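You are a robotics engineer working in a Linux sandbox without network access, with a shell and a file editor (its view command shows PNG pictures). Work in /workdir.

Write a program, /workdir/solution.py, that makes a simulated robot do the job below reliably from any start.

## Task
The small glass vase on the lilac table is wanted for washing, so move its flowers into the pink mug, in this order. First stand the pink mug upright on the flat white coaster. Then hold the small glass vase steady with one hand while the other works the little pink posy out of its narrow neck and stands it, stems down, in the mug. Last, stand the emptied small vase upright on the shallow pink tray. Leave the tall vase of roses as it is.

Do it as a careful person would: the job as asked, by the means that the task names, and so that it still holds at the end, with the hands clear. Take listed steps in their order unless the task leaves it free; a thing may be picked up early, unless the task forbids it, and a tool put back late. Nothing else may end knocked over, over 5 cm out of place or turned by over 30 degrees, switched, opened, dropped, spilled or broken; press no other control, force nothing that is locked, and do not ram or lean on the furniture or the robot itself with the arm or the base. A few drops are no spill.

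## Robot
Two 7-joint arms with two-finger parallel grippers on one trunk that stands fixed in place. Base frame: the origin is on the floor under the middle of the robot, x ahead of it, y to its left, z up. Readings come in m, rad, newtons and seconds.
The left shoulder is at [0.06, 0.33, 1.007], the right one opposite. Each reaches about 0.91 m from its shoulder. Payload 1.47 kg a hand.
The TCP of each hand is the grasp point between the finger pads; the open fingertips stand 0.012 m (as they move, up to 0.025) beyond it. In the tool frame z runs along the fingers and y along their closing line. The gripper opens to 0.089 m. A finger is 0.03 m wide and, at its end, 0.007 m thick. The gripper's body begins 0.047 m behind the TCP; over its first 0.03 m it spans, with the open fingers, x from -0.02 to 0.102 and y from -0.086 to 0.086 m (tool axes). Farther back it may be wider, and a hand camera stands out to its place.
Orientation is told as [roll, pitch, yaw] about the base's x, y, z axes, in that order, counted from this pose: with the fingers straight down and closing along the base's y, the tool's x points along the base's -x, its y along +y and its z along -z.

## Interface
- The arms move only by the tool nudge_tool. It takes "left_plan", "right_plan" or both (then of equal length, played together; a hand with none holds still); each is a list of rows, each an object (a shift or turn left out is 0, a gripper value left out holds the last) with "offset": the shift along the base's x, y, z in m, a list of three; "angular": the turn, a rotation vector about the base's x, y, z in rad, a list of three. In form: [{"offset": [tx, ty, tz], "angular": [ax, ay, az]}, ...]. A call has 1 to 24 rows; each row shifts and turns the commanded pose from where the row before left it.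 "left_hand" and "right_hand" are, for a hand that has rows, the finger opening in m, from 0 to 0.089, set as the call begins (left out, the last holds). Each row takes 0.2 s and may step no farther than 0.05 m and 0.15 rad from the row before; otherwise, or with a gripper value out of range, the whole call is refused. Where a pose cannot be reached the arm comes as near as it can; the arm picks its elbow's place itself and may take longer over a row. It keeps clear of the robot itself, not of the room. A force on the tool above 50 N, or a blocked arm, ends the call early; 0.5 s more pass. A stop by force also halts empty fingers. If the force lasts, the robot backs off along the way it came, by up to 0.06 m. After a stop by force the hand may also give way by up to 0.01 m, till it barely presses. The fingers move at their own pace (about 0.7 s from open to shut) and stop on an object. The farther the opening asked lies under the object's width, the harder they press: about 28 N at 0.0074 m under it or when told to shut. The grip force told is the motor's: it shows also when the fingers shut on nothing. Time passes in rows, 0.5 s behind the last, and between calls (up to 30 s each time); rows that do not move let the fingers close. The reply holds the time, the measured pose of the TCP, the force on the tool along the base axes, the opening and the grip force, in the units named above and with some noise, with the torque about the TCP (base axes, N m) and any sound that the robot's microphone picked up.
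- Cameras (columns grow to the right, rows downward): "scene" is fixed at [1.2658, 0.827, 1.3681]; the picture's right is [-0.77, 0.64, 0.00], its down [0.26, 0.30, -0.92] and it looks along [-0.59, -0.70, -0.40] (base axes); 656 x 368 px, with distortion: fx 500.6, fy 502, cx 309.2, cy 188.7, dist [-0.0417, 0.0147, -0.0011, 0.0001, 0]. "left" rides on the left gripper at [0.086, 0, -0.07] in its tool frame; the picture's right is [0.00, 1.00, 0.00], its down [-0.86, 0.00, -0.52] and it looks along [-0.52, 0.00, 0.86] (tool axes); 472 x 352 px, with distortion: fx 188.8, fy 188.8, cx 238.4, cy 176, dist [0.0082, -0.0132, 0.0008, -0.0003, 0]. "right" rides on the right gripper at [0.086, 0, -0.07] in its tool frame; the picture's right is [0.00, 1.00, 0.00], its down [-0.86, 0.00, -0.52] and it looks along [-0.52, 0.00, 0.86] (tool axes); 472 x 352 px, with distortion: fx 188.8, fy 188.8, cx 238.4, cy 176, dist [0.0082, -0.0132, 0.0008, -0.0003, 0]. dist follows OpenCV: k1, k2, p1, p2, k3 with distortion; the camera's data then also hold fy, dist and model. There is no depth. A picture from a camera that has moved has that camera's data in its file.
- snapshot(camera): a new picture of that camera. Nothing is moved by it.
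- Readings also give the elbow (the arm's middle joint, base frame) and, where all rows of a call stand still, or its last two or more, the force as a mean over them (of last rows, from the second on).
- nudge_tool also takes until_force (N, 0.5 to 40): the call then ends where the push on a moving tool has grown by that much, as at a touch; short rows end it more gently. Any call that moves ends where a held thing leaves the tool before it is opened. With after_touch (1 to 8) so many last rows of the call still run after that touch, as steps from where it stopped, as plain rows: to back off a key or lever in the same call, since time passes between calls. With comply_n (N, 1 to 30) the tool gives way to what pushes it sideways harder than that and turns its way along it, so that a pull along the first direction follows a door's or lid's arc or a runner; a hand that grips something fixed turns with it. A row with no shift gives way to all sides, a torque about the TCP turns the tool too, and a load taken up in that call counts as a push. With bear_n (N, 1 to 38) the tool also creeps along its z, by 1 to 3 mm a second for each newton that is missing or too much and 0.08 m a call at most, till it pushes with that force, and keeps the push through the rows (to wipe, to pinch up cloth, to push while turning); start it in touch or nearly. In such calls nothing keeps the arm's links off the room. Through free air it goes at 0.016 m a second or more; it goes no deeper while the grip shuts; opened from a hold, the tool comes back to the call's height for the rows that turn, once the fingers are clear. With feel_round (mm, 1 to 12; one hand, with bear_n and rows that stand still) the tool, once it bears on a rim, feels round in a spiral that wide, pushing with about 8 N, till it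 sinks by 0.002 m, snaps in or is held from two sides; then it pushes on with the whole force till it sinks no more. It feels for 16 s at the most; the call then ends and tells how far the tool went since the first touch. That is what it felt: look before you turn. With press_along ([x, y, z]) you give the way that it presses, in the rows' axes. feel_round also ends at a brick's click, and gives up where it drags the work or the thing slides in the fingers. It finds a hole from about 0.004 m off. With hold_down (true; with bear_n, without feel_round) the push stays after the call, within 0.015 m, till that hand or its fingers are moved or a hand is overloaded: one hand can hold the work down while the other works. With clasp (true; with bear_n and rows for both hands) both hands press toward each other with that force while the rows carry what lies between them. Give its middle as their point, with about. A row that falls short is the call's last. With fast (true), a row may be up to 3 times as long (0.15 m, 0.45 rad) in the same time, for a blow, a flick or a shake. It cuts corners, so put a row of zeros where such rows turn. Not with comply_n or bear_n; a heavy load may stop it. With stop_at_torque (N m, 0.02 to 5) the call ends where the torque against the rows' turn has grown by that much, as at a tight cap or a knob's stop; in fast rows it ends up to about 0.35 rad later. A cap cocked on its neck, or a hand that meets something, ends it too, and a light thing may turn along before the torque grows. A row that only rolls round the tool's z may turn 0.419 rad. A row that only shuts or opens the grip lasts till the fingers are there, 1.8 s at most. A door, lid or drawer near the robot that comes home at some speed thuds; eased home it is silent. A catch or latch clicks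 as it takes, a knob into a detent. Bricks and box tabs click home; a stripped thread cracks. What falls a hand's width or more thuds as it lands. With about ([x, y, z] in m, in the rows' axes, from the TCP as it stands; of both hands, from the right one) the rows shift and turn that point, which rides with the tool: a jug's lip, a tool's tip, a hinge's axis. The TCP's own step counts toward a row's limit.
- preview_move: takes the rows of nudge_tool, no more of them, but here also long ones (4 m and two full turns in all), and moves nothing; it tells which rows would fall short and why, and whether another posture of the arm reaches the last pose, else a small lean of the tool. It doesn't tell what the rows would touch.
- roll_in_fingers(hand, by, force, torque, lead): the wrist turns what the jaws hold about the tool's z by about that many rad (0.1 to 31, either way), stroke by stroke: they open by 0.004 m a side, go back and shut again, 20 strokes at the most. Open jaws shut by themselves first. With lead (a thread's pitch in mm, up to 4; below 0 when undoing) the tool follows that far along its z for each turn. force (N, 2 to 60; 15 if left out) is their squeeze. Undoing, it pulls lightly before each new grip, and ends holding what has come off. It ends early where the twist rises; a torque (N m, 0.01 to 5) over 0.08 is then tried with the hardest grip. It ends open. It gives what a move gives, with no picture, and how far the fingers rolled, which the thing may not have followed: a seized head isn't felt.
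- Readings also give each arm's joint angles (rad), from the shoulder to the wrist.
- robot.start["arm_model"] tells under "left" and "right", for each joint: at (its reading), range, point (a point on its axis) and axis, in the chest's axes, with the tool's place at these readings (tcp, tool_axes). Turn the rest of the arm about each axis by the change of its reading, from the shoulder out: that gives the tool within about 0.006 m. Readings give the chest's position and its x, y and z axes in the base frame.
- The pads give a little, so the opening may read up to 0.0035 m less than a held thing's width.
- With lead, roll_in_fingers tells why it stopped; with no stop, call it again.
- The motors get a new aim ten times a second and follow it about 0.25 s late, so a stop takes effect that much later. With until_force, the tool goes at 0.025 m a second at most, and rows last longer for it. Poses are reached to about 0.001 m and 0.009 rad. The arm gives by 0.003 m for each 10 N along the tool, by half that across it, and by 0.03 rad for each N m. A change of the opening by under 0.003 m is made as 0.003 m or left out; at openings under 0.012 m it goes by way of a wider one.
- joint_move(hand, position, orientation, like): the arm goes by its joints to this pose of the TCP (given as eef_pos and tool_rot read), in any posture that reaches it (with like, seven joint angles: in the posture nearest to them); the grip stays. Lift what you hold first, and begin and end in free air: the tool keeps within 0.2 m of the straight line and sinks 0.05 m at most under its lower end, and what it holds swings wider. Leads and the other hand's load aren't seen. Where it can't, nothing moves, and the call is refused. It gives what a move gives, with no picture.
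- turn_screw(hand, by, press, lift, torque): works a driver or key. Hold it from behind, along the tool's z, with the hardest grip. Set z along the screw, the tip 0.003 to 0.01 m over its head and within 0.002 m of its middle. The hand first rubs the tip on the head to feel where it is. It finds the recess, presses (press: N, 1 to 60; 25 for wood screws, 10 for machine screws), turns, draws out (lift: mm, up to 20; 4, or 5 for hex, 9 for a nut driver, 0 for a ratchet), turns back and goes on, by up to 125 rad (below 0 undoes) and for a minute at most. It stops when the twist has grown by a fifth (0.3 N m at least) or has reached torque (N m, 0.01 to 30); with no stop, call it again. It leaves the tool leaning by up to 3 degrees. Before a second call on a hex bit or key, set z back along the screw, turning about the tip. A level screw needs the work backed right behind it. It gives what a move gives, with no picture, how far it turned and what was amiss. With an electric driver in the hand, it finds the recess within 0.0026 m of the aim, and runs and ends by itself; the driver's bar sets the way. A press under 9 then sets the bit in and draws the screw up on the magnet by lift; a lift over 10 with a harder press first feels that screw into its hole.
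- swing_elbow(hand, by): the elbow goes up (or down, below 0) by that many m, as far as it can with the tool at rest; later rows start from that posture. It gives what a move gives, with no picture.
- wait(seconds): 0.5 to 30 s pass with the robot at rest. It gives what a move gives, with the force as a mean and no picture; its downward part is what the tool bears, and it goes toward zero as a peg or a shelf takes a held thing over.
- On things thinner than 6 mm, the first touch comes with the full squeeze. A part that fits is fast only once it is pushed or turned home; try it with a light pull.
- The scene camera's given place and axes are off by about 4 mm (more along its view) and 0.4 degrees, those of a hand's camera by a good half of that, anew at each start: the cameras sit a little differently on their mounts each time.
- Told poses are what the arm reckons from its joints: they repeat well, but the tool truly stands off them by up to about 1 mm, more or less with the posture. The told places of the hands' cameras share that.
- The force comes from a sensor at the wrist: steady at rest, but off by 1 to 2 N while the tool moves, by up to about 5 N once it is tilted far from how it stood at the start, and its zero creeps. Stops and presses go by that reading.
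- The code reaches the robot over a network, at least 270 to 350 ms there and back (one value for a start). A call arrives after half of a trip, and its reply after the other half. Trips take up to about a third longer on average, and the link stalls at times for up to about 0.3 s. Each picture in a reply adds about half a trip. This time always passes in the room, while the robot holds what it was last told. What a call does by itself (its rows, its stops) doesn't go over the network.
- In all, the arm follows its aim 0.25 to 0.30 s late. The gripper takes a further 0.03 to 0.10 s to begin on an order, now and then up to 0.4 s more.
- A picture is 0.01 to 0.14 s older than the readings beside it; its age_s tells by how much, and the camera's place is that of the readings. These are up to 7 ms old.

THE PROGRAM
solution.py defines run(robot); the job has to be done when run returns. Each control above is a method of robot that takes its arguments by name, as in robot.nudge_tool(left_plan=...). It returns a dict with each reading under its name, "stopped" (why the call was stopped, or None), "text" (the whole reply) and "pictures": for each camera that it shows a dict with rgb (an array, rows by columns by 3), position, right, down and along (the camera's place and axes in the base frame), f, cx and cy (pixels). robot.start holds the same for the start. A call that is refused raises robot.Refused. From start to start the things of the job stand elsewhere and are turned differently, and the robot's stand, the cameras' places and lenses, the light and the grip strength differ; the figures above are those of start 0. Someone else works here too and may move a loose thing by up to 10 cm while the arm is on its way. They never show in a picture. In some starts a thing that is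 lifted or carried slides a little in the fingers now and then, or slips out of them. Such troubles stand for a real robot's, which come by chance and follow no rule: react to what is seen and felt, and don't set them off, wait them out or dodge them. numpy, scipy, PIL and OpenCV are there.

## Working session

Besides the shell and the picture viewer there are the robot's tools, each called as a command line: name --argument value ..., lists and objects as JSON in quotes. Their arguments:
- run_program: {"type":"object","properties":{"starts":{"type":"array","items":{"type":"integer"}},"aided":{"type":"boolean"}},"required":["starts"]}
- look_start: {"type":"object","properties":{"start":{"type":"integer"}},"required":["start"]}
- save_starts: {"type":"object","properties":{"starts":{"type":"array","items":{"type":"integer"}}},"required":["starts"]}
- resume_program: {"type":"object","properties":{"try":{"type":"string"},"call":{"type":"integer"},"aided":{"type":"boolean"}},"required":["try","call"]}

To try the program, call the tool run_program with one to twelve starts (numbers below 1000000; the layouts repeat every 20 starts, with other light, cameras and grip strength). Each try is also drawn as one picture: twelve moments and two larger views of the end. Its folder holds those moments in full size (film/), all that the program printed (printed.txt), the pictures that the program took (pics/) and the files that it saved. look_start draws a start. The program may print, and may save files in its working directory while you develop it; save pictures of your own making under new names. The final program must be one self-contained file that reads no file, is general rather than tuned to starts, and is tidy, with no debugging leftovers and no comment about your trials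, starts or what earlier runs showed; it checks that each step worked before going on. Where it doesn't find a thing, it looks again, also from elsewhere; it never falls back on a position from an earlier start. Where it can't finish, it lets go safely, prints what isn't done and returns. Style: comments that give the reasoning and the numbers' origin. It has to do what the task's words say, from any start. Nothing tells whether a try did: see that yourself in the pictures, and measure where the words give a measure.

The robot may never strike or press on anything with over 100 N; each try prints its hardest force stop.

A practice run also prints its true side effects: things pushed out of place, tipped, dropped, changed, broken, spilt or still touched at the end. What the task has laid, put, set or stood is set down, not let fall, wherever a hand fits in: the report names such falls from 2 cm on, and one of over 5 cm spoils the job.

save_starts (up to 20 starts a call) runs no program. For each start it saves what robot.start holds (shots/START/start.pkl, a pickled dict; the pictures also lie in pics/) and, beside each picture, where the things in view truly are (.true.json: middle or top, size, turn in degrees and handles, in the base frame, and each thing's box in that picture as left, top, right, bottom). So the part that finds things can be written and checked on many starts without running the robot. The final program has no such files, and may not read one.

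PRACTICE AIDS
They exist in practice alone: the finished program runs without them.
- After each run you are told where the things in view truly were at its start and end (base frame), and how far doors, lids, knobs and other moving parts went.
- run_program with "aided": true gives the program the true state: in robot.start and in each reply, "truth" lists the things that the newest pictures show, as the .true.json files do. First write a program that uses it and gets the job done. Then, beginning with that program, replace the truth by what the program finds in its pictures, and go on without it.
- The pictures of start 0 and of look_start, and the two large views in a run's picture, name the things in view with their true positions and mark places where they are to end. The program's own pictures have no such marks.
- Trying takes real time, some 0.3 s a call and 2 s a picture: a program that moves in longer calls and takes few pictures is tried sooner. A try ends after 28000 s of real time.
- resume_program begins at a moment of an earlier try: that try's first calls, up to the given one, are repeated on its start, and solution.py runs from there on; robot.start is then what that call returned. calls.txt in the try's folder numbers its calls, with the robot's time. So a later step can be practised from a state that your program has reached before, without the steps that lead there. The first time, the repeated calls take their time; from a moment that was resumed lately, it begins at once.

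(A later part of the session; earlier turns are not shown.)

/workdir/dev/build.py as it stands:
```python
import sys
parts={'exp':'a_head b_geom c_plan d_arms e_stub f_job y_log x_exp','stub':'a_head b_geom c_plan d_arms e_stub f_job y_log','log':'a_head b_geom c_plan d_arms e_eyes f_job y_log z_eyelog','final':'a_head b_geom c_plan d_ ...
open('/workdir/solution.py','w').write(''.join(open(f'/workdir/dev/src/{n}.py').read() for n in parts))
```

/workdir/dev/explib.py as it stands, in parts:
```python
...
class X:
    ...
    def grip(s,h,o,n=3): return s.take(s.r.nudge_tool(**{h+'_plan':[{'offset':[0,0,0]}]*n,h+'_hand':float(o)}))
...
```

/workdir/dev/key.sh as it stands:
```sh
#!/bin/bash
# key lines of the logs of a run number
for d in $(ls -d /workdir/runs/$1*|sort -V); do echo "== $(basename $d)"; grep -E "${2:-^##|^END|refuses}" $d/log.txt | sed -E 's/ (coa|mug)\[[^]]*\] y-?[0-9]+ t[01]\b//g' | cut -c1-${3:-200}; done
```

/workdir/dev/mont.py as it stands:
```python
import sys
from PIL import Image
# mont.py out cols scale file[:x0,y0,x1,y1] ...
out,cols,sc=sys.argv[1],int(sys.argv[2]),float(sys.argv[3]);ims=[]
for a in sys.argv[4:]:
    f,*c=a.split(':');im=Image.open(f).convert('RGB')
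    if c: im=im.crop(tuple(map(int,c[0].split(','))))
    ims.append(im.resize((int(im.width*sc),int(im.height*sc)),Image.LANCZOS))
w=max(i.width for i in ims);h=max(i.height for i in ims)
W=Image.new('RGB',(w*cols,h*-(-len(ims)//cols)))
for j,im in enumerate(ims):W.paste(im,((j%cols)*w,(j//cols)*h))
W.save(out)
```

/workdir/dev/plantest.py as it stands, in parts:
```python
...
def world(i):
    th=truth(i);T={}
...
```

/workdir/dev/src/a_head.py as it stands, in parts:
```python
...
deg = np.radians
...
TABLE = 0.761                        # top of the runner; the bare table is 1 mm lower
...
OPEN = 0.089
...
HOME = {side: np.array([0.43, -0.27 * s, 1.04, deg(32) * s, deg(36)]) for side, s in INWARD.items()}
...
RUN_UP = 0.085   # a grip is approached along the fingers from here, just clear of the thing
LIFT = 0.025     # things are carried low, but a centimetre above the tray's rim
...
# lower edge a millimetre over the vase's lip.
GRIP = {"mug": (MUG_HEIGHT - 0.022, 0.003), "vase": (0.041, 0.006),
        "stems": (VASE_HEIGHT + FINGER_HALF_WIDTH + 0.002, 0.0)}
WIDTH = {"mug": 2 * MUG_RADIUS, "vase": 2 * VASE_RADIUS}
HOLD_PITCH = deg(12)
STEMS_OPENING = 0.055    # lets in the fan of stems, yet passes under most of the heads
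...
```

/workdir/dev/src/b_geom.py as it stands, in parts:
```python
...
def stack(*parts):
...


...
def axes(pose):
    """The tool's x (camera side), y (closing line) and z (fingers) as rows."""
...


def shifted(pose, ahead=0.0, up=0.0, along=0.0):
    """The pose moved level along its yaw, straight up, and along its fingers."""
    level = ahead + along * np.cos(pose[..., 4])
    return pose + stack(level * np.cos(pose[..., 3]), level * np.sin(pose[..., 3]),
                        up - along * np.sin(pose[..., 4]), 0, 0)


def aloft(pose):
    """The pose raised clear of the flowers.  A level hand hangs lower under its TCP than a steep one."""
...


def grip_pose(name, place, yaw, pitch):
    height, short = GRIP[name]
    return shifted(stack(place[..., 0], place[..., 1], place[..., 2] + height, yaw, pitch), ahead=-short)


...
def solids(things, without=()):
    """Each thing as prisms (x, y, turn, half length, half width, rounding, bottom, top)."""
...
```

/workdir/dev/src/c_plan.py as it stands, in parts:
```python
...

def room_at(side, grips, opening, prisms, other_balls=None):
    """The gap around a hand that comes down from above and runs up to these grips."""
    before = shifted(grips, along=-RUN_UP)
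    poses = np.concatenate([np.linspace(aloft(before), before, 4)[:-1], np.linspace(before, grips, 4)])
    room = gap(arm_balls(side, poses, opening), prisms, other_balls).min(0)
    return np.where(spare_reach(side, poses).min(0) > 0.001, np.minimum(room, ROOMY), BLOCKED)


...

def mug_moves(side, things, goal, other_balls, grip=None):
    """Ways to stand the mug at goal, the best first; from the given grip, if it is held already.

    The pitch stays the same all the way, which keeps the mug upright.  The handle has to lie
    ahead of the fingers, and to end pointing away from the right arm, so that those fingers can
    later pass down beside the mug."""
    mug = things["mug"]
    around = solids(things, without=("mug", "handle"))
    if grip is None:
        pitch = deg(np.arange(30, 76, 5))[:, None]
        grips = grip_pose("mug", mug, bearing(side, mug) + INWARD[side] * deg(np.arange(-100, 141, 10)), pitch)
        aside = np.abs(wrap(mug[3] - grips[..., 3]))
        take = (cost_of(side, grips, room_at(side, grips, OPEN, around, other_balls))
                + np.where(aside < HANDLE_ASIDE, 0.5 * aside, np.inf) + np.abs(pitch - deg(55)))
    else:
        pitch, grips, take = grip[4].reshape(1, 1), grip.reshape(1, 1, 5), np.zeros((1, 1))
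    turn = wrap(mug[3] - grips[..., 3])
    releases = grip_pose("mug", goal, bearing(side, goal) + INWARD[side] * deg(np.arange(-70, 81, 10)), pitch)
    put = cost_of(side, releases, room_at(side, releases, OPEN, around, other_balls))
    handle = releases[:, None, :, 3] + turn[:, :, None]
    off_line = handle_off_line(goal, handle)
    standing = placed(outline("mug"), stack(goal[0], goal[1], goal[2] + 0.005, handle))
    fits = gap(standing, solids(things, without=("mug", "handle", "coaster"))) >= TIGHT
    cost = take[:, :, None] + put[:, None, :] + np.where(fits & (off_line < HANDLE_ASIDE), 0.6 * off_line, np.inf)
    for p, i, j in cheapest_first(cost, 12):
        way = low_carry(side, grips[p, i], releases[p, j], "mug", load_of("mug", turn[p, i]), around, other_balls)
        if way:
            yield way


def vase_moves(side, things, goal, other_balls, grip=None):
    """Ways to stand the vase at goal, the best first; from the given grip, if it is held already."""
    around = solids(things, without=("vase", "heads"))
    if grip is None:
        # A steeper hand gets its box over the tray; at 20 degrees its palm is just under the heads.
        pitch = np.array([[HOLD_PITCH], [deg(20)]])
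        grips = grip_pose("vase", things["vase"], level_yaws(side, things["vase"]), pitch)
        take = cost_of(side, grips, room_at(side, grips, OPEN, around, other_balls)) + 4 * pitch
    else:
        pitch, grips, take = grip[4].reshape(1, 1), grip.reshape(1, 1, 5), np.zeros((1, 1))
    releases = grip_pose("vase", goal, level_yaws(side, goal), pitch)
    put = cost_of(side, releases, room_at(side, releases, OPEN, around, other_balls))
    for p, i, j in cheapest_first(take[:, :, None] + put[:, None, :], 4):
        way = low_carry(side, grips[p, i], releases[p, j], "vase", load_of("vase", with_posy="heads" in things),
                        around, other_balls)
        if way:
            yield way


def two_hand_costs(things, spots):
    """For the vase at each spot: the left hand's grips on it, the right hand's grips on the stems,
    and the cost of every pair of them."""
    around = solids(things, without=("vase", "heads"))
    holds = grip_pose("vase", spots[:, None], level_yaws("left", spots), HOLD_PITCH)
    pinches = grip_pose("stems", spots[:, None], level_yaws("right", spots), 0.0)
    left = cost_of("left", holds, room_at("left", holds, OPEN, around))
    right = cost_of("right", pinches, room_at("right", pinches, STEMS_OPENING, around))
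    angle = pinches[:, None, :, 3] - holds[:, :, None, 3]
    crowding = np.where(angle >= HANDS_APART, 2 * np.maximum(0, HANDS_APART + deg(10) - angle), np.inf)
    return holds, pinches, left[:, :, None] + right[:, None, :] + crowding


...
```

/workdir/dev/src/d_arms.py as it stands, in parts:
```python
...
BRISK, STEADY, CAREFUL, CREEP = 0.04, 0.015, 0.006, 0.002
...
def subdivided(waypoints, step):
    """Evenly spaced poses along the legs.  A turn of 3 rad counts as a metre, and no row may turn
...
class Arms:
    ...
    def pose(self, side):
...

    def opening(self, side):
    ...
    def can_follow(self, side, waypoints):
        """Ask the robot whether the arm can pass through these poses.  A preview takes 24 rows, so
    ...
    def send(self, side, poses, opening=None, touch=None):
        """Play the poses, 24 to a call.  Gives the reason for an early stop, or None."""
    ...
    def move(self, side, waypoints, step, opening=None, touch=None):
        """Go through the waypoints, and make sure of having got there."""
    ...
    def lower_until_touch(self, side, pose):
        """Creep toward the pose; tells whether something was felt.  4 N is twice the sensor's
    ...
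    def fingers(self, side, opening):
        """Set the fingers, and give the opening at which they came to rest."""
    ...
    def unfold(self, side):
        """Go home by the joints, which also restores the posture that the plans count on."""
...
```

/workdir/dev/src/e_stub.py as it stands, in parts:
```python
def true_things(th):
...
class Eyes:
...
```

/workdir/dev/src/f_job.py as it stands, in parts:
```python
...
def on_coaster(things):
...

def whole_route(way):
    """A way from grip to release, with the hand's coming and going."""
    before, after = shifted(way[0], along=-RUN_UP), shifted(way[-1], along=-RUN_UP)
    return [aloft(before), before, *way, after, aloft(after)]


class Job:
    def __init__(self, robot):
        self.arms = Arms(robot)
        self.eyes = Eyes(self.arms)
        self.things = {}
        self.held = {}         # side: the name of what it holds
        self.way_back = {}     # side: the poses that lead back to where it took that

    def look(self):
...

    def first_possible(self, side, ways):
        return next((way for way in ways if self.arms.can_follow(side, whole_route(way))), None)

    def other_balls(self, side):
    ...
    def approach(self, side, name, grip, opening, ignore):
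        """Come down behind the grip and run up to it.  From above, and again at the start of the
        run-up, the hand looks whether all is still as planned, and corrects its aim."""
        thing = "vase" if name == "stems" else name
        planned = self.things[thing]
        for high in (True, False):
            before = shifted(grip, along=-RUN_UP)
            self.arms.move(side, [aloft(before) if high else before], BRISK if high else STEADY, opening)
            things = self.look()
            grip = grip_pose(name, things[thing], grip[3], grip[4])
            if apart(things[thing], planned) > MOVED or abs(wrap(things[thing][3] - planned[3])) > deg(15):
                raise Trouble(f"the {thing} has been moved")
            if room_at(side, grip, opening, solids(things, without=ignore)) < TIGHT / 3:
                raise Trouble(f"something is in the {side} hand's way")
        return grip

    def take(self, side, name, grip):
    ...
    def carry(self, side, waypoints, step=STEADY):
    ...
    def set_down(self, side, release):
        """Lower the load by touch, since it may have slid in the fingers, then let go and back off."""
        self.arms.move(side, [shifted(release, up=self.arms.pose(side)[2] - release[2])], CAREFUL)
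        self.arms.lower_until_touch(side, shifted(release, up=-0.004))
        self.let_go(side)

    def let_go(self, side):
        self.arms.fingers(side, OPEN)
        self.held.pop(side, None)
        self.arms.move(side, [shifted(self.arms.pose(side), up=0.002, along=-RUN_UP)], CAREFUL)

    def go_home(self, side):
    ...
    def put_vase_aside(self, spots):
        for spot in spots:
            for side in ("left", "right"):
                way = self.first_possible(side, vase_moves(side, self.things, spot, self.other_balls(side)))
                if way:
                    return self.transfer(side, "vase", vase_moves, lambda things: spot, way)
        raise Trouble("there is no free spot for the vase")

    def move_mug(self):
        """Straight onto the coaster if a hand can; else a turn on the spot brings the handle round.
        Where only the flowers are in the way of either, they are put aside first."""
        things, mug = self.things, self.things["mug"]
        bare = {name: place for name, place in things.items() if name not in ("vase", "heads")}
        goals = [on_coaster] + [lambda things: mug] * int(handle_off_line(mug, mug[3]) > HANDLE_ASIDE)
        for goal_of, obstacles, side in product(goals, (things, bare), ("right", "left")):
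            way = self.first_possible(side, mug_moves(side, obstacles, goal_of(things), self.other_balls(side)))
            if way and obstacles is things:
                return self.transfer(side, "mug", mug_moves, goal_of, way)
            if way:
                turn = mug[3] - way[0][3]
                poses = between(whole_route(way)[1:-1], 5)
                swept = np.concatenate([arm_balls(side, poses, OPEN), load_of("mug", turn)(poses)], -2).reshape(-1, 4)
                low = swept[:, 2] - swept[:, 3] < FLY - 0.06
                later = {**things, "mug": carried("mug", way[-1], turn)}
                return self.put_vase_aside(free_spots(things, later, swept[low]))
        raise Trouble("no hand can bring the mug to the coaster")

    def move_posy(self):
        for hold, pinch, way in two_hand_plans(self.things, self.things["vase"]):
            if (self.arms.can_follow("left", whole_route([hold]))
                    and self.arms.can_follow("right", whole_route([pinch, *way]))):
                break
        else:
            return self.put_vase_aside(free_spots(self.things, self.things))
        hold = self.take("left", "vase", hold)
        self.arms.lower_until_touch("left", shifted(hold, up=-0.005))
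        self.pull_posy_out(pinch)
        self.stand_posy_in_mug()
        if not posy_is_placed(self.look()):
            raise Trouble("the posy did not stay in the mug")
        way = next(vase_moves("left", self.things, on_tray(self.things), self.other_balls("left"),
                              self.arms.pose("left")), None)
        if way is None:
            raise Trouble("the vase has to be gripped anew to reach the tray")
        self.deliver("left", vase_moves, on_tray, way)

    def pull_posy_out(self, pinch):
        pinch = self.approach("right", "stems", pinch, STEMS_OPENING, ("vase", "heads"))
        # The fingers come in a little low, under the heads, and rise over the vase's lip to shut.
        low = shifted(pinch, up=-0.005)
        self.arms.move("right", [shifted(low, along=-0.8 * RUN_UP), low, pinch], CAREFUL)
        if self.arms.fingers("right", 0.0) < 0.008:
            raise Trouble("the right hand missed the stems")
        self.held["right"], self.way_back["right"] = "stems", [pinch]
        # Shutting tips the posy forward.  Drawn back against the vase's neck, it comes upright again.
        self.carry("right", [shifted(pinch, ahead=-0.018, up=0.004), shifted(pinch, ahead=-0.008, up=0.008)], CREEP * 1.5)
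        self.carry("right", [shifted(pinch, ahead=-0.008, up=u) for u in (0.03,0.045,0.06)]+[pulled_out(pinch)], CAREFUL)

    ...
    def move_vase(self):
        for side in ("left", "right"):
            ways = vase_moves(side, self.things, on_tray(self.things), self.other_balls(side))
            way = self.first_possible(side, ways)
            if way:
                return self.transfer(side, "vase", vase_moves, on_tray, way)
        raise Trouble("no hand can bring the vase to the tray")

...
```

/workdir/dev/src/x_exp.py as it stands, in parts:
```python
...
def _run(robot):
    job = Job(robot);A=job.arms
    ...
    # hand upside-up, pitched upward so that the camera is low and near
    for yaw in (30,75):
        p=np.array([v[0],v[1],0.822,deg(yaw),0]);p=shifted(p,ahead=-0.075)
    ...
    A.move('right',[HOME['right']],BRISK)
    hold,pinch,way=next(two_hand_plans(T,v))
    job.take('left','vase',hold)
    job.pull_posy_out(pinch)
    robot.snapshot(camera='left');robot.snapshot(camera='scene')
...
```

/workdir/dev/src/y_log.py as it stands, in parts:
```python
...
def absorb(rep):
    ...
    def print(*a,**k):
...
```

run_program --starts '[13]' --aided true

```text
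start 13: the program crashed; ended at 11 s after 3 calls; force stops 0; side effects: none; picture: runs/016_start13/film.png
truly, at the start (base frame, m): mug middle [0.52, -0.106, 0.809], turned 164.0 degrees; coaster middle [0.708, -0.131, 0.764], turned -91.0 degrees; small glass vase middle [0.75, 0.09, 0.795], turned -90.0 degrees; pink posy middle [0.75, 0.084, 0.835], turned -90.0 degrees; staff mug top [0.538, -0.112, 0.768], turned 164.0 degrees; nib drying tray middle [0.65, 0.27, 0.768], turned -90.0 degrees
truly, at the end (base frame, m): mug middle [0.526, -0.107, 0.809], turned 161.0 degrees; coaster middle [0.708, -0.131, 0.764], turned -91.0 degrees; small glass vase middle [0.75, 0.09, 0.795], turned -90.0 degrees; pink posy middle [0.75, 0.084, 0.835], turned -90.0 degrees; staff mug top [0.543, -0.113, 0.768], turned 161.0 degrees; nib drying tray middle [0.65, 0.27, 0.768], turned -90.0 degrees; lilac table near leaf second support bar middle [0.817, -0.21, 0.691], slid to 0.0 (shut 0.0, open 0.42)
truly, parts that move: lilac table near leaf second support bar slides from 0 (shut) to 420 (open) mm: 0 at the start, 0 to 0 on the way, 0 at the end
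Traceback (most recent call last):
  File "solution.py", line 898, in run
    try:_run(robot)
        ~~~~^^^^^^^
  File "solution.py", line 912, in _run
    A.move('right',[aloft(p),p],BRISK);robot.snapshot(camera='right');A.move('right',[aloft(p)],BRISK)
    ~~~~~~^^^^^^^^^^^^^^^^^^^^^^^^^^^^
  File "solution.py", line 545, in move
    raise Trouble(f"the {side} hand did not get where it was sent ({stopped or 'out of reach'})")
<run_path>.Trouble: the right hand did not get where it was sent (stopped in row 14 (right hand): the arm was blocked; the commanded pose is now the measured one)
```

```bash
cd /workdir; ls runs/016*/pics | grep png; dev/key.sh 016 'REL' | sed -E 's/ posy\[[^]]*\] y-?[0-9]+ t[0-9]+//'; f=($(ls runs/016*/pics/*_{right,left}.png | grep -v 000_ | sort)); python3 dev/mont.py /tmp/m.png 3 2.2 ${f[0]}:130,20,340,230 ${f[1]}:130,20,340,230 ${f[2]}:130,0,340,210 ${f[3]}:130,0,340,210 ${f[4]}:130,0,340,210
```

```text
000_left.png
000_right.png
000_scene.png
== 016_start13Traceback (most recent call last):
  File "/workdir/dev/mont.py", line 6, in <module>
    f,*c=a.split(':');im=Image.open(f).convert('RGB')
                         ~~~~~~~~~~^^^
    fp = builtins.open(filename, "rb")
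FileNotFoundError: [Errno 2] No such file or directory: ''
```

View /tmp/m.png

```text
The path /tmp/m.png does not exist. Please provide a valid path.
```

```bash
cd /workdir/dev; sed -i 's/for yaw in (30,75)/for yaw in (45,78)/; s/    hold,pinch,way=next(two_hand_plans(T,v))/    hold=grip_pose("vase",v,deg(-60),HOLD_PITCH);pinch=grip_pose("stems",v,deg(48),0.0)/; s/    job.pull_posy_out(pinch)/    try:job.pull_posy_out(pinch)\n    except Trouble as t:print(t);return [robot.snapshot(camera=c) for c in ("scene","right")]/' src/x_exp.py; python3 build.py exp
```

```text
(no output)
```

run_program --starts '[9]' --aided true

```text
start 9: the program crashed; ended at 24 s after 10 calls; force stops 0; side effects: none; picture: runs/017_start9/film.png
truly, at the start (base frame, m): mug middle [0.489, 0.081, 0.808], turned -68.0 degrees; coaster middle [0.809, -0.07, 0.763], turned 10.0 degrees; small glass vase middle [0.75, 0.04, 0.795], turned -90.0 degrees; pink posy middle [0.75, 0.034, 0.835], turned -90.0 degrees; staff mug top [0.482, 0.098, 0.768], turned -68.0 degrees; nib drying tray middle [0.65, 0.22, 0.768], turned -90.0 degrees
truly, at the end (base frame, m): mug middle [0.489, 0.081, 0.808], turned -68.0 degrees; coaster middle [0.809, -0.07, 0.763], turned 10.0 degrees; small glass vase middle [0.75, 0.04, 0.795], turned -90.0 degrees; pink posy middle [0.75, 0.034, 0.835], turned -90.0 degrees; staff mug top [0.482, 0.098, 0.768], turned -68.0 degrees; nib drying tray middle [0.65, 0.22, 0.768], turned -90.0 degrees; lilac table near leaf first support bar middle [0.817, 0.34, 0.691], slid to 0.0 (shut 0.0, open 0.42)
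truly, parts that move: lilac table near leaf second support bar slides from 0 (shut) to 420 (open) mm: 0 at the start, 0 to 0 on the way, 0 at the end; lilac table near leaf first support bar slides from 0 (shut) to 420 (open) mm: 0 at the start, 0 to 0 on the way, 0 at the end
Traceback (most recent call last):
  File "solution.py", line 898, in run
    try:_run(robot)
        ~~~~^^^^^^^
  File "solution.py", line 915, in _run
    job.take('left','vase',hold)
    ~~~~~~~~^^^^^^^^^^^^^^^^^^^^
  File "solution.py", line 667, in take
    grip = self.approach(side, name, grip, OPEN, ignore)
  File "solution.py", line 662, in approach
    raise Trouble(f"something is in the {side} hand's way")
<run_path>.Trouble: something is in the left hand's way
```

```bash
cd /workdir; ls runs/017*/pics | grep png|xargs; dev/key.sh 017 'REL' | sed -E 's/ posy\[[^]]*\] y-?[0-9]+ t[0-9]+//'; f=($(ls runs/017*/pics/*_{right,left}.png | grep -v 000_ | sort)); python3 dev/mont.py /tmp/m.png 3 2.2 $(for g in ${f[@]}; do echo $g:130,10,340,220; done)
```

```text
000_left.png 000_right.png 000_scene.png 005_right.png 009_right.png
== 017_start9
```

View /tmp/m.png

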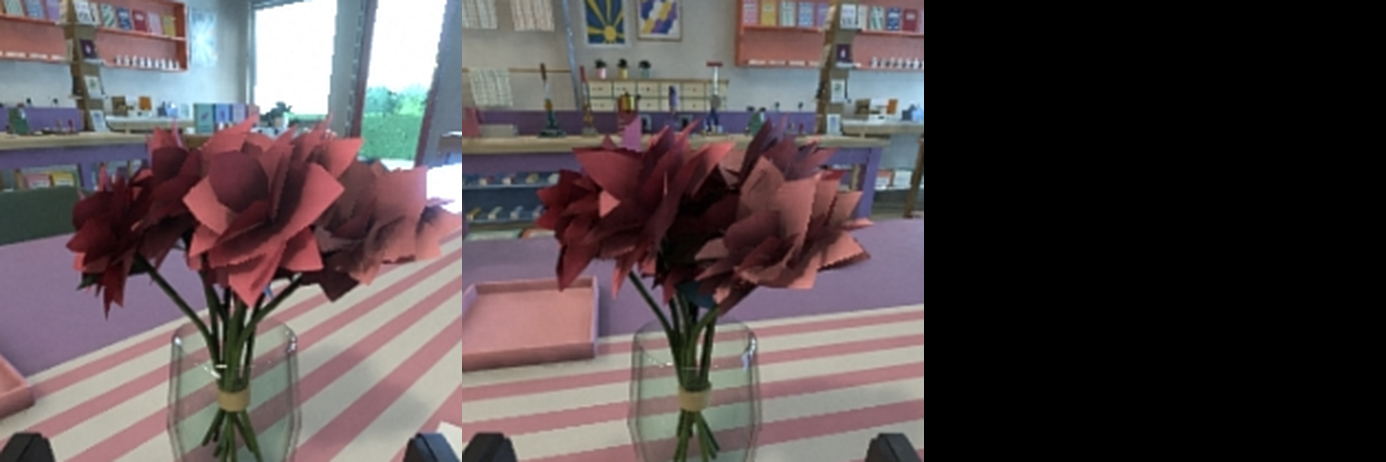

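```bash
cd /workdir/dev; cat > src/x_exp.py <<'E'

def quick(self,held):return true_things(TH)
Eyes.look=quick
def _run(robot):
    job = Job(robot);A=job.arms;out=open('exp.txt','w')
    for side in HOME:A.unfold(side)
    T=job.look();v=T['vase']
    hold=grip_pose("vase",v,deg(-86),HOLD_PITCH);pinch=grip_pose("stems",v,deg(YAW),0.0)
    hold=job.take('left','vase',hold);A.lower_until_touch("left", shifted(hold, up=-0.005))
    def P(tag):
        p=A.pose('right');t=TH['pink posy'];a=deg(t['yaw']);ax=axes(p)
        r=ax@(np.array(t['centre'])-0.006*np.array([np.cos(a),np.sin(a),0])-p[:3])*1000
        F=ax@A.readings['right_force'];M=ax@A.readings['right_torque'];u=TH['small glass vase']
        print(tag,'up %.0f o%.0f'%(1000*(p[2]-pinch[2]),1000*A.opening('right')),'rel f%.0f s%.0f u%.0f'%(r[2],r[1],r[0]),'y%d t%d'%(t['yaw'],t['tilt']),'F f%.1f s%.1f u%.1f'%(F[2],F[1],F[0]),'M f%.2f s%.2f'%(M[2],M[1]),'vase',u['centre'][2],u['tilt'],file=out,flush=True)
    def at(f,s,u):
        p=shifted(pinch,ahead=f/1000,up=u/1000);p[:3]+=axes(p)[1]*s/1000;return p
    A.move('right',[aloft(at(-85,0,0)),at(-85,0,-7)],BRISK,0.062)
    A.move('right',[at(10,0,-7)],CAREFUL);P('in')
    A.move('right',[at(10,0,0)],CREEP);P('up')
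    A.fingers('right',0.0);P('shut')
    A.move('right',[at(-16,0,3)],0.003);P('back')
    A.move('right',[at(-5,0,10)],0.003);P('mid')
    for f,s in [(-5,0),(-5,4),(-5,-4),(-9,0),(-1,0),(-9,4),(-9,-4),(-1,4),(-1,-4),(-5,8),(-5,-8),(-13,0),(-5,0)]:
        A.move('right',[at(f,s,10)],0.003)
        stop=A.send('right',subdivided([A.pose('right'),at(f,s,45)],0.0025),touch=2.5)
        P('%d %d %s'%(f,s,'HOOK' if stop else 'free'))
        A.send('right',subdivided([A.pose('right'),at(f,s,10)],0.004),touch=4)
YAW=50
E
python3 build.py exp
```

```text
(no output)
```

run_program --starts '[9]' --aided true

```text
start 9: the program ran to its end; ended at 111 s after 52 calls; force stops 0; side effects: bud vase is still touched; posy is still touched; picture: runs/018_start9/film.png
truly, at the start (base frame, m): mug middle [0.489, 0.081, 0.808], turned -68.0 degrees; coaster middle [0.809, -0.07, 0.763], turned 10.0 degrees; small glass vase middle [0.75, 0.04, 0.795], turned -90.0 degrees; pink posy middle [0.75, 0.034, 0.835], turned -90.0 degrees; staff mug top [0.482, 0.098, 0.768], turned -68.0 degrees; nib drying tray middle [0.65, 0.22, 0.768], turned -90.0 degrees
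truly, at the end (base frame, m): mug middle [0.489, 0.081, 0.808], turned -68.0 degrees; coaster middle [0.809, -0.07, 0.763], turned 10.0 degrees; small glass vase middle [0.754, 0.042, 0.806], turned -89.0 degrees; pink posy middle [0.749, 0.043, 0.853], turned -156.0 degrees; staff mug top [0.482, 0.098, 0.768], turned -68.0 degrees; nib drying tray middle [0.65, 0.22, 0.768], turned -90.0 degrees; lilac table near leaf first support bar middle [0.817, 0.34, 0.691], slid to 0.0 (shut 0.0, open 0.42); lilac table near leaf second support bar middle [0.817, -0.26, 0.691], slid to 0.0 (shut 0.0, open 0.42)
truly, parts that move: lilac table near leaf first support bar slides from 0 (shut) to 420 (open) mm: 0 at the start, 0 to 0 on the way, 0 at the end; lilac table near leaf second support bar slides from 0 (shut) to 420 (open) mm: 0 at the start, 0 to 0 on the way, 0 at the end
```

```bash
cd /workdir; cat runs/018*/exp.txt
```

```text
in up -7 o62 rel f2 s-5 u-2 y-146 t8 F f-2.3 s2.2 u0.3 M f-0.02 s-0.04 vase 0.795 0
up up 0 o62 rel f4 s-2 u-8 y-168 t18 F f-2.1 s2.6 u-0.1 M f-0.04 s-0.05 vase 0.795 0
shut up 0 o34 rel f7 s1 u-2 y-160 t21 F f-1.9 s2.2 u0.4 M f-0.03 s-0.07 vase 0.795 0
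back up 3 o34 rel f12 s-0 u-3 y-158 t3 F f-1.6 s2.1 u0.5 M f-0.02 s-0.09 vase 0.795 0
mid up 9 o34 rel f12 s-0 u-4 y-158 t4 F f-1.9 s2.0 u0.3 M f-0.04 s-0.09 vase 0.795 0
-5 0 HOOK up 20 o34 rel f11 s-0 u-4 y-158 t6 F f-2.4 s2.4 u0.2 M f-0.02 s-0.09 vase 0.795 0
-5 4 HOOK up 24 o34 rel f11 s0 u-3 y-158 t7 F f-2.5 s2.9 u-0.3 M f-0.03 s-0.05 vase 0.795 0
-5 -4 HOOK up 19 o34 rel f11 s-0 u-3 y-158 t9 F f-2.5 s2.5 u-0.2 M f-0.02 s-0.14 vase 0.796 0
-9 0 HOOK up 26 o33 rel f11 s0 u-4 y-158 t7 F f-2.2 s2.4 u-1.1 M f-0.02 s-0.12 vase 0.798 0
-1 0 HOOK up 22 o33 rel f11 s0 u-4 y-158 t8 F f-2.2 s2.9 u-0.3 M f-0.03 s-0.16 vase 0.799 0
-9 4 HOOK up 31 o33 rel f11 s-0 u-4 y-157 t5 F f-2.3 s2.5 u-0.1 M f-0.02 s-0.12 vase 0.799 0
-9 -4 HOOK up 25 o33 rel f12 s-1 u-3 y-158 t6 F f-2.9 s2.6 u-0.0 M f-0.03 s-0.09 vase 0.8 0
-1 4 HOOK up 26 o33 rel f11 s0 u-4 y-157 t6 F f-2.7 s2.7 u-0.1 M f-0.03 s-0.09 vase 0.8 0
-1 -4 HOOK up 22 o33 rel f11 s1 u-3 y-158 t8 F f-3.2 s3.1 u-0.1 M f-0.02 s-0.07 vase 0.802 0
-5 8 HOOK up 35 o33 rel f12 s0 u-3 y-157 t6 F f-2.4 s1.8 u-0.2 M f0.12 s-0.15 vase 0.803 0
-5 -8 HOOK up 24 o33 rel f11 s-0 u-4 y-157 t7 F f-3.2 s2.9 u-0.2 M f-0.02 s-0.12 vase 0.804 0
-13 0 HOOK up 35 o33 rel f12 s-0 u-4 y-157 t4 F f-2.4 s2.7 u0.2 M f-0.02 s-0.12 vase 0.805 0
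-5 0 HOOK up 30 o33 rel f11 s-0 u-3 y-157 t5 F f-3.2 s2.9 u0.6 M f-0.01 s-0.16 vase 0.806 0
```

```bash
cd /workdir/dev; sed -i 's/"vase": (0.041, 0.006)/"vase": (0.045, 0.012)/; s/HOLD_PITCH = deg(12)/HOLD_PITCH = deg(7)/' src/a_head.py
python3 - <<'E'
s=open('src/x_exp.py').read()
s=s.replace('deg(-86)','deg(-42)').replace('YAW=50','YAW=64').replace('at(-85,0,-7)','at(-85,0,-3)').replace('at(10,0,-7)','at(10,0,-3)')
s=s.replace("[(-5,0),(-5,4),(-5,-4),(-9,0),(-1,0),(-9,4),(-9,-4),(-1,4),(-1,-4),(-5,8),(-5,-8),(-13,0),(-5,0)]","[(-9,4),(-9,0),(-9,8),(-9,-4),(-13,4),(-5,4),(-9,-8),(-1,4),(-17,4),(-9,12)]").replace('at(f,s,45)','at(f,s,57)')
s=s.replace("'vase',u['centre'][2],u['tilt']","'vase',u['centre'][2],u['tilt'],'Lz',A.readings['left_eef_pos'][2]")
open('src/x_exp.py','w').write(s)
E
python3 build.py exp
```

```text
(no output)
```

run_program --starts '[1]' --aided true

```text
start 1: the program crashed; ended at 9 s after 3 calls; force stops 0; side effects: none; picture: runs/019_start1/film.png
truly, at the start (base frame, m): mug middle [0.584, -0.262, 0.809], turned -1.0 degrees; coaster middle [0.709, -0.283, 0.764], turned -93.0 degrees; small glass vase middle [0.75, -0.06, 0.795], turned -90.0 degrees; pink posy middle [0.75, -0.066, 0.835], turned -90.0 degrees; staff mug top [0.566, -0.262, 0.768], turned -1.0 degrees; nib drying tray middle [0.65, 0.12, 0.768], turned -90.0 degrees
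truly, at the end (base frame, m): mug middle [0.584, -0.262, 0.809], turned -1.0 degrees; coaster middle [0.709, -0.283, 0.764], turned -93.0 degrees; small glass vase middle [0.75, -0.06, 0.795], turned -90.0 degrees; pink posy middle [0.75, -0.066, 0.835], turned -90.0 degrees; staff mug top [0.566, -0.262, 0.768], turned -1.0 degrees; nib drying tray middle [0.65, 0.12, 0.768], turned -90.0 degrees; lilac table near leaf first support bar middle [0.817, 0.24, 0.691], slid to 0.0 (shut 0.0, open 0.42)
truly, parts that move: lilac table near leaf first support bar slides from 0 (shut) to 420 (open) mm: 0 at the start, 0 to 0 on the way, 0 at the end
Traceback (most recent call last):
  File "solution.py", line 898, in run
    try:_run(robot)
        ~~~~^^^^^^^
  File "solution.py", line 910, in _run
    hold=job.take('left','vase',hold);A.lower_until_touch("left", shifted(hold, up=-0.005))
  File "solution.py", line 667, in take
    grip = self.approach(side, name, grip, OPEN, ignore)
  File "solution.py", line 662, in approach
    raise Trouble(f"something is in the {side} hand's way")
<run_path>.Trouble: something is in the left hand's way
```

```bash
cd /workdir; cat runs/019*/exp.txt
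```

```text
(no output)
```

```bash
cd /workdir/dev; python3 - <<'E'
import re
p='src/b_geom.py';s=open(p).read()
s=s.replace('''def grip_pose(''','''def backed_off(pose, share=1.0):
    """Where the run-up to a grip begins.  A level hand goes in level, under the flower heads; any
    other comes down along its fingers, and at 22 degrees at least, to pass over the tray."""
    slope = np.where(pose[..., 4] > deg(3), np.maximum(pose[..., 4], deg(22)), 0)
    return shifted(pose, ahead=-share * RUN_UP * np.cos(slope), up=share * RUN_UP * np.sin(slope))


def grip_pose(''')
s=s.replace('''def shifted(pose, ahead=0.0, up=0.0, along=0.0):
    """The pose moved level along its yaw, straight up, and along its fingers."""
    level = ahead + along * np.cos(pose[..., 4])
    return pose + stack(level * np.cos(pose[..., 3]), level * np.sin(pose[..., 3]),
                        up - along * np.sin(pose[..., 4]), 0, 0)
''','''def shifted(pose, ahead=0.0, up=0.0, right=0.0):
    """The pose moved level along its yaw, straight up, and along its closing line."""
    c, s = np.cos(pose[..., 3]), np.sin(pose[..., 3])
    return pose + stack(ahead * c + right * s, ahead * s - right * c, up, 0, 0)
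''')
open(p,'w').write(s)
for p in('src/c_plan.py','src/f_job.py'):
    s=open(p).read()
    s=s.replace('shifted(self.arms.pose(side), up=0.002, along=-RUN_UP)','backed_off(shifted(self.arms.pose(side), up=0.002))')
    s=re.sub(r'shifted\(([\w\[\]-]+), along=-RUN_UP\)',r'backed_off(\1)',s)
    s=re.sub(r'shifted\((\w+), along=-0.8 \* RUN_UP\)',r'backed_off(\1, 0.8)',s)
    assert 'along=' not in s
    open(p,'w').write(s)
E
cat > /tmp/t0.py <<'E'
import sys; sys.path.insert(0,'/workdir/dev')
from plantest import *
T=world(1);around=solids(T,without=('mug','handle','vase','heads','coaster'))
for p in (7,12):
    g=grip_pose('vase',T['vase'],deg(np.arange(-100,-20,5)),deg(p))
    r=room_at('left',g,OPEN,around)
    print(p,' '.join('%d:%d'%(np.degrees(y),1000*max(x,-0.009)) for y,x in zip(g[:,3],r)))
E
python3 /tmp/t0.py
```

```text
7 -100:-9 -95:-9 -90:-9 -85:13 -80:4 -75:-4 -70:-5 -65:-5 -59:-4 -55:-4 -50:-1 -45:3 -40:3 -35:8 -29:13 -25:13
12 -100:-9 -95:-9 -90:25 -85:16 -80:6 -75:2 -70:2 -65:2 -59:2 -55:2 -50:2 -45:5 -40:12 -35:20 -29:25 -25:25
```

```bash
cd /workdir/dev; python3 - <<'E'
import re
p='src/b_geom.py';s=open(p).read()
a=s.index('def backed_off');b=s.index('def grip_pose(')
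s=s[:a]+'''def run_up(name, grip):
    """The two poses by which a hand comes to its grip, and leaves it again."""
    if name == "mug":        # along the fingers
        return [shifted(grip, ahead=-d * np.cos(grip[..., 4]), up=d * np.sin(grip[..., 4])) for d in (RUN_UP, 0.04)]
    if name == "vase":       # with the box under the gripper above the tray's rim, then straight down
        return [shifted(grip, ahead=-RUN_UP + 0.005, up=0.025), shifted(grip, up=0.018)]
    return [shifted(grip, ahead=-RUN_UP - 0.01, up=-0.003), shifted(grip, up=-0.003)]    # low, under the heads


'''+s[b:]
open(p,'w').write(s)
p='src/c_plan.py';s=open(p).read()
s=s.replace('def room_at(side, grips,','def room_at(side, name, grips,')
s=s.replace('''    before = backed_off(grips)
    poses = np.concatenate([np.linspace(aloft(before), before, 4)[:-1], np.linspace(before, grips, 4)])
''','''    before, near = run_up(name, grips)
    poses = np.concatenate([np.linspace(aloft(before), before, 4)[:-1], np.linspace(before, near, 4), [grips]])
''')
a=s.index('def mug_moves');b=s.index('def vase_moves');c=s.index('def two_hand_costs')
s=s[:a]+s[a:b].replace('room_at(side, ','room_at(side, "mug", ')+s[b:c].replace('room_at(side, ','room_at(side, "vase", ')+s[c:].replace('room_at("left", ','room_at("left", "vase", ').replace('room_at("right", ','room_at("right", "stems", ')
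open(p,'w').write(s)
p='src/f_job.py';s=open(p).read()
s=s.replace('''def whole_route(way):''','''def whole_route(name, way):''').replace('''    before, after = backed_off(way[0]), backed_off(way[-1])
''','''    before, after = run_up(name, way[0])[0], run_up(name, way[-1])[0]
''')
s=s.replace('''    def first_possible(self, side, ways):
        return next((way for way in ways if self.arms.can_follow(side, whole_route(way))), None)''','''    def first_possible(self, side, name, ways):
        return next((way for way in ways if self.arms.can_follow(side, whole_route(name, way))), None)''')
s=s.replace('before = backed_off(grip)','before = run_up(name, grip)[0]').replace('room_at(side, grip,','room_at(side, name, grip,')
s=s.replace('[backed_off(grip, 0.8), grip], CAREFUL, touch=6.0','[*run_up(name, grip), grip], CAREFUL, touch=6.0')
s=s.replace('''        self.let_go(side)

    def let_go(self, side):
        self.arms.fingers(side, OPEN)
        self.held.pop(side, None)
        self.arms.move(side, [backed_off(shifted(self.arms.pose(side), up=0.002))], CAREFUL)
''','''        self.let_go(side)

    def let_go(self, side):
        self.arms.fingers(side, OPEN)
        self.held.pop(side, None)
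        self.arms.move(side, run_up(self.after[side], self.arms.pose(side))[::-1], CAREFUL)
''')
s=s.replace('''        thing = "vase" if name == "stems" else name
''','''        thing = "vase" if name == "stems" else name
        self.after[side] = name
''').replace('''        self.held = {} ''','''        self.after = {}        # side: the name of what it last reached for
        self.held = {} ''')
s=s.replace('first_possible(side, vase_moves','first_possible(side, "vase", vase_moves').replace('first_possible(side, mug_moves','first_possible(side, "mug", mug_moves').replace('first_possible(side, ways)','first_possible(side, "vase", ways)')
s=s.replace('whole_route(way)[1:-1]','whole_route("mug", way)[1:-1]').replace('whole_route([hold])','whole_route("vase", [hold])').replace('whole_route([pinch, *way])','whole_route("stems", [pinch, *way])')
s=s.replace('''        low = shifted(pinch, up=-0.005)
        self.arms.move("right", [backed_off(low, 0.8), low, pinch], CAREFUL)''','''        self.arms.move("right", [*run_up("stems", pinch), pinch], CAREFUL)''')
s=s.replace('[ducked, backed_off(ducked)]','[ducked, run_up("stems", ducked)[0]]')
assert 'backed_off' not in s
open(p,'w').write(s)
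E
sed -i "s/room_at('left',g/room_at('left','vase',g/" /tmp/t0.py; python3 /tmp/t0.py; python3 build.py exp
```

```text
7 -100:-9 -95:-9 -90:-9 -85:13 -80:4 -75:-4 -70:-5 -65:-5 -59:-4 -55:-4 -50:-1 -45:5 -40:12 -35:13 -29:13 -25:13
12 -100:-9 -95:-9 -90:25 -85:16 -80:6 -75:2 -70:2 -65:2 -59:2 -55:2 -50:2 -45:5 -40:12 -35:20 -29:25 -25:25
```

run_program --starts '[1]' --aided true

```text
start 1: the program crashed; ended at 26 s after 8 calls; force stops 1, the hardest at 50 N; side effects: bud vase is still touched; runner is still touched; picture: runs/020_start1/film.png
truly, at the start (base frame, m): mug middle [0.584, -0.262, 0.809], turned -1.0 degrees; coaster middle [0.709, -0.283, 0.764], turned -93.0 degrees; small glass vase middle [0.75, -0.06, 0.795], turned -90.0 degrees; pink posy middle [0.75, -0.066, 0.835], turned -90.0 degrees; staff mug top [0.566, -0.262, 0.768], turned -1.0 degrees; nib drying tray middle [0.65, 0.12, 0.768], turned -90.0 degrees
truly, at the end (base frame, m): mug middle [0.541, -0.253, 0.809], turned 17.0 degrees; coaster middle [0.708, -0.282, 0.764], turned -93.0 degrees; small glass vase middle [0.75, -0.06, 0.795], turned -90.0 degrees; pink posy middle [0.75, -0.066, 0.835], turned -90.0 degrees; staff mug top [0.524, -0.259, 0.768], turned 17.0 degrees; nib drying tray middle [0.65, 0.12, 0.768], turned -90.0 degrees; lilac table near leaf second support bar middle [0.817, -0.36, 0.691], slid to 0.0 (shut 0.0, open 0.42); lilac table near leaf first support bar middle [0.817, 0.24, 0.691], slid to 0.0 (shut 0.0, open 0.42)
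truly, parts that move: lilac table near leaf first support bar slides from 0 (shut) to 420 (open) mm: 0 at the start, 0 to 0 on the way, 0 at the end; lilac table near leaf second support bar slides from 0 (shut) to 420 (open) mm: 0 at the start, 0 to 0 on the way, 0 at the end
Traceback (most recent call last):
  File "solution.py", line 907, in run
    try:_run(robot)
        ~~~~^^^^^^^
  File "solution.py", line 927, in _run
    A.move('right',[aloft(at(-85,0,0)),at(-85,0,-3)],BRISK,0.062)
    ~~~~~~^^^^^^^^^^^^^^^^^^^^^^^^^^^^^^^^^^^^^^^^^^^^^^^^^^^^^^^
  File "solution.py", line 553, in move
    raise Trouble(f"the {side} hand did not get where it was sent ({stopped or 'out of reach'})")
<run_path>.Trouble: the right hand did not get where it was sent (stopped in row 12 (right hand): the force on the tool passed its limit at 50 N (the readings are from after the stop); the commanded pose is now the measured one)
```

```bash
cd /workdir; cat runs/020*/exp.txt
```

```text
(no output)
```

run_program --starts '[9]' --aided true

```text
start 9: the program crashed; ended at 96 s after 32 calls; force stops 0; side effects: bud vase is still touched; posy is still touched; picture: runs/021_start9/film.png
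truly, at the start (base frame, m): mug middle [0.489, 0.081, 0.808], turned -68.0 degrees; coaster middle [0.809, -0.07, 0.763], turned 10.0 degrees; small glass vase middle [0.75, 0.04, 0.795], turned -90.0 degrees; pink posy middle [0.75, 0.034, 0.835], turned -90.0 degrees; staff mug top [0.482, 0.098, 0.768], turned -68.0 degrees; nib drying tray middle [0.65, 0.22, 0.768], turned -90.0 degrees
truly, at the end (base frame, m): mug middle [0.489, 0.081, 0.808], turned -68.0 degrees; coaster middle [0.809, -0.07, 0.763], turned 10.0 degrees; small glass vase middle [0.754, 0.044, 0.796], turned -85.0 degrees; pink posy middle [0.745, 0.04, 0.889], turned -141.0 degrees; nib drying tray middle [0.65, 0.221, 0.768], turned -90.0 degrees; lilac table near leaf first support bar middle [0.817, 0.34, 0.691], slid to 0.0 (shut 0.0, open 0.42); lilac table near leaf second support bar middle [0.817, -0.26, 0.691], slid to 0.0 (shut 0.0, open 0.42)
truly, parts that move: lilac table near leaf first support bar slides from 0 (shut) to 420 (open) mm: 0 at the start, 0 to 0 on the way, 0 at the end; lilac table near leaf second support bar slides from 0 (shut) to 420 (open) mm: 0 at the start, 0 to 0 on the way, 0 at the end
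Traceback (most recent call last):
  File "solution.py", line 907, in run
    try:_run(robot)
        ~~~~^^^^^^^
  File "solution.py", line 934, in _run
    A.move('right',[at(f,s,10)],0.003)
    ~~~~~~^^^^^^^^^^^^^^^^^^^^^^^^^^^^
  File "solution.py", line 553, in move
    raise Trouble(f"the {side} hand did not get where it was sent ({stopped or 'out of reach'})")
<run_path>.Trouble: the right hand did not get where it was sent (out of reach)
```

```bash
cd /workdir; cat runs/021*/exp.txt
```

```text
in up -3 o62 rel f5 s-5 u-5 y-136 t21 F f-2.5 s1.5 u0.6 M f-0.03 s-0.10 vase 0.795 1 Lz 0.8056
up up -0 o62 rel f5 s-5 u-7 y-136 t19 F f-2.7 s1.7 u0.6 M f-0.04 s-0.13 vase 0.795 1 Lz 0.8056
shut up -0 o34 rel f8 s1 u-3 y-142 t20 F f-2.9 s1.3 u0.5 M f-0.02 s-0.09 vase 0.795 1 Lz 0.8056
back up 2 o34 rel f13 s-0 u-5 y-142 t6 F f-1.2 s1.5 u0.9 M f-0.03 s-0.04 vase 0.795 1 Lz 0.8058
mid up 10 o34 rel f13 s-0 u-5 y-142 t6 F f-2.6 s1.7 u0.6 M f-0.03 s-0.14 vase 0.795 1 Lz 0.8058
-9 4 free up 58 o34 rel f13 s0 u-5 y-142 t5 F f-2.6 s1.5 u0.5 M f-0.03 s-0.12 vase 0.795 0 Lz 0.8057
-9 0 free up 57 o31 rel f12 s3 u2 y-143 t11 F f-2.5 s1.7 u0.7 M f-0.03 s-0.14 vase 0.799 18 Lz 0.8096
-9 8 free up 57 o30 rel f12 s1 u3 y-140 t5 F f-2.8 s1.3 u0.5 M f-0.02 s-0.12 vase 0.799 17 Lz 0.8096
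-9 -4 free up 58 o29 rel f12 s2 u3 y-139 t7 F f-2.8 s1.6 u0.7 M f-0.03 s-0.16 vase 0.798 11 Lz 0.8083
-13 4 free up 57 o29 rel f12 s2 u3 y-140 t6 F f-2.7 s1.8 u0.6 M f-0.04 s-0.14 vase 0.798 11 Lz 0.8081
-5 4 free up 58 o29 rel f13 s1 u3 y-139 t7 F f-2.7 s1.4 u0.8 M f-0.04 s-0.17 vase 0.798 11 Lz 0.8081
```

```bash
cd /workdir; cat > dev/drift.py <<'E'
import sys,re,glob,numpy as np
for d in sorted(glob.glob('/workdir/runs/%s*'%sys.argv[1]),key=lambda s:int(s.split('start')[-1])):
    out=[];c0=None;last=-99;t=0
    for l in open(d+'/log.txt'):
        m=re.match(r'\d+ (\d+)s',l)
        if m:t=int(m[1])
        m=re.search(r'coa\[(\S+) (\S+) ',l)
        if m:
            c=np.array([int(m[1]),int(m[2])])
            if c0 is None:c0=c;continue
            e='%ds(%d,%d)'%(t,*(c-c0))
            if t-last>=10:out.append(e);last=t
    print(d.split('_')[-1],*out,'last',e if out else '','end %ds'%t)
E
python3 dev/drift.py 015
```

```text
start1 last  end 124s
start3 39s(-4,5) 50s(-5,3) 65s(-2,1) 75s(15,1) 85s(32,-2) 98s(41,1) 111s(61,-3) 121s(72,-1) 136s(80,3) last 136s(80,3) end 138s
start9 35s(1,-2) 50s(8,0) 64s(8,9) 83s(8,14) 94s(11,20) last 98s(11,23) end 132s
start14 75s(-3,-1) 92s(-3,2) 105s(0,9) last 114s(2,14) end 118s
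```

```bash
cd /workdir/dev; cat > src/x_exp.py <<'E'

def quick(self,held):return true_things(TH)
Eyes.look=quick
def _run(robot):
    job = Job(robot);A=job.arms;out=open('exp.txt','w')
    for side in HOME:
        job.arms.unfold(side)
    job.look();job.move_vase()
    T=job.look()
    way=job.first_possible('right','mug',mug_moves('right',T,on_coaster(T),job.other_balls('right')))
    g=job.take('right','mug',way[0]);job.carry('right',[shifted(g,up=LIFT),*way[2:-1]])
    yaw,pitch=way[-1][3:]
    def st():
        T=true_things(TH);return T['coaster'].copy(),T['mug'].copy()
    for a,b,mode in [(a,0,m) for a in (-10,-7,-13,-10) for m in (0,1,2)]:
        c,m=st();h=m[3];u=np.array([np.cos(h),np.sin(h)]);v=np.array([-u[1],u[0]])
        p=A.pose('right');p[:2]+=c[:2]+0.001*(a*u+b*v)-m[:2];p[2]=TABLE+0.004+0.073
        A.move('right',[shifted(p,up=0.005)],CAREFUL)
        if mode==0:A.lower_until_touch('right',shifted(p,up=-0.004))
        elif mode==1:A.move('right',[p],CREEP)
        else:A.send('right',subdivided([A.pose('right'),shifted(p,up=-0.006)],CREEP),touch=14)
        F=A.readings['right_force'][2]
        A.fingers('right',OPEN)
        c0,m0=st();cs=[c0]
        f=lambda d:'(%.0f %.0f)'%(1000*d[:2]@u,1000*d[:2]@v)
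        for k in range(3):
            absorb(robot.wait(seconds=5));cs.append(st()[0])
        c1,m1=st()
        print(a,mode,'F%.0f'%F,'off',f(m1-c1),'d',*[f(c-d) for c,d in zip(cs[1:],cs)],file=out,flush=True)
        g=grip_pose('mug',m1,yaw,pitch);A.move('right',[g],STEADY);A.fingers('right',0.07);A.move('right',[shifted(g,up=0.006)],CAREFUL)
E
python3 build.py exp
```

```text
(no output)
```

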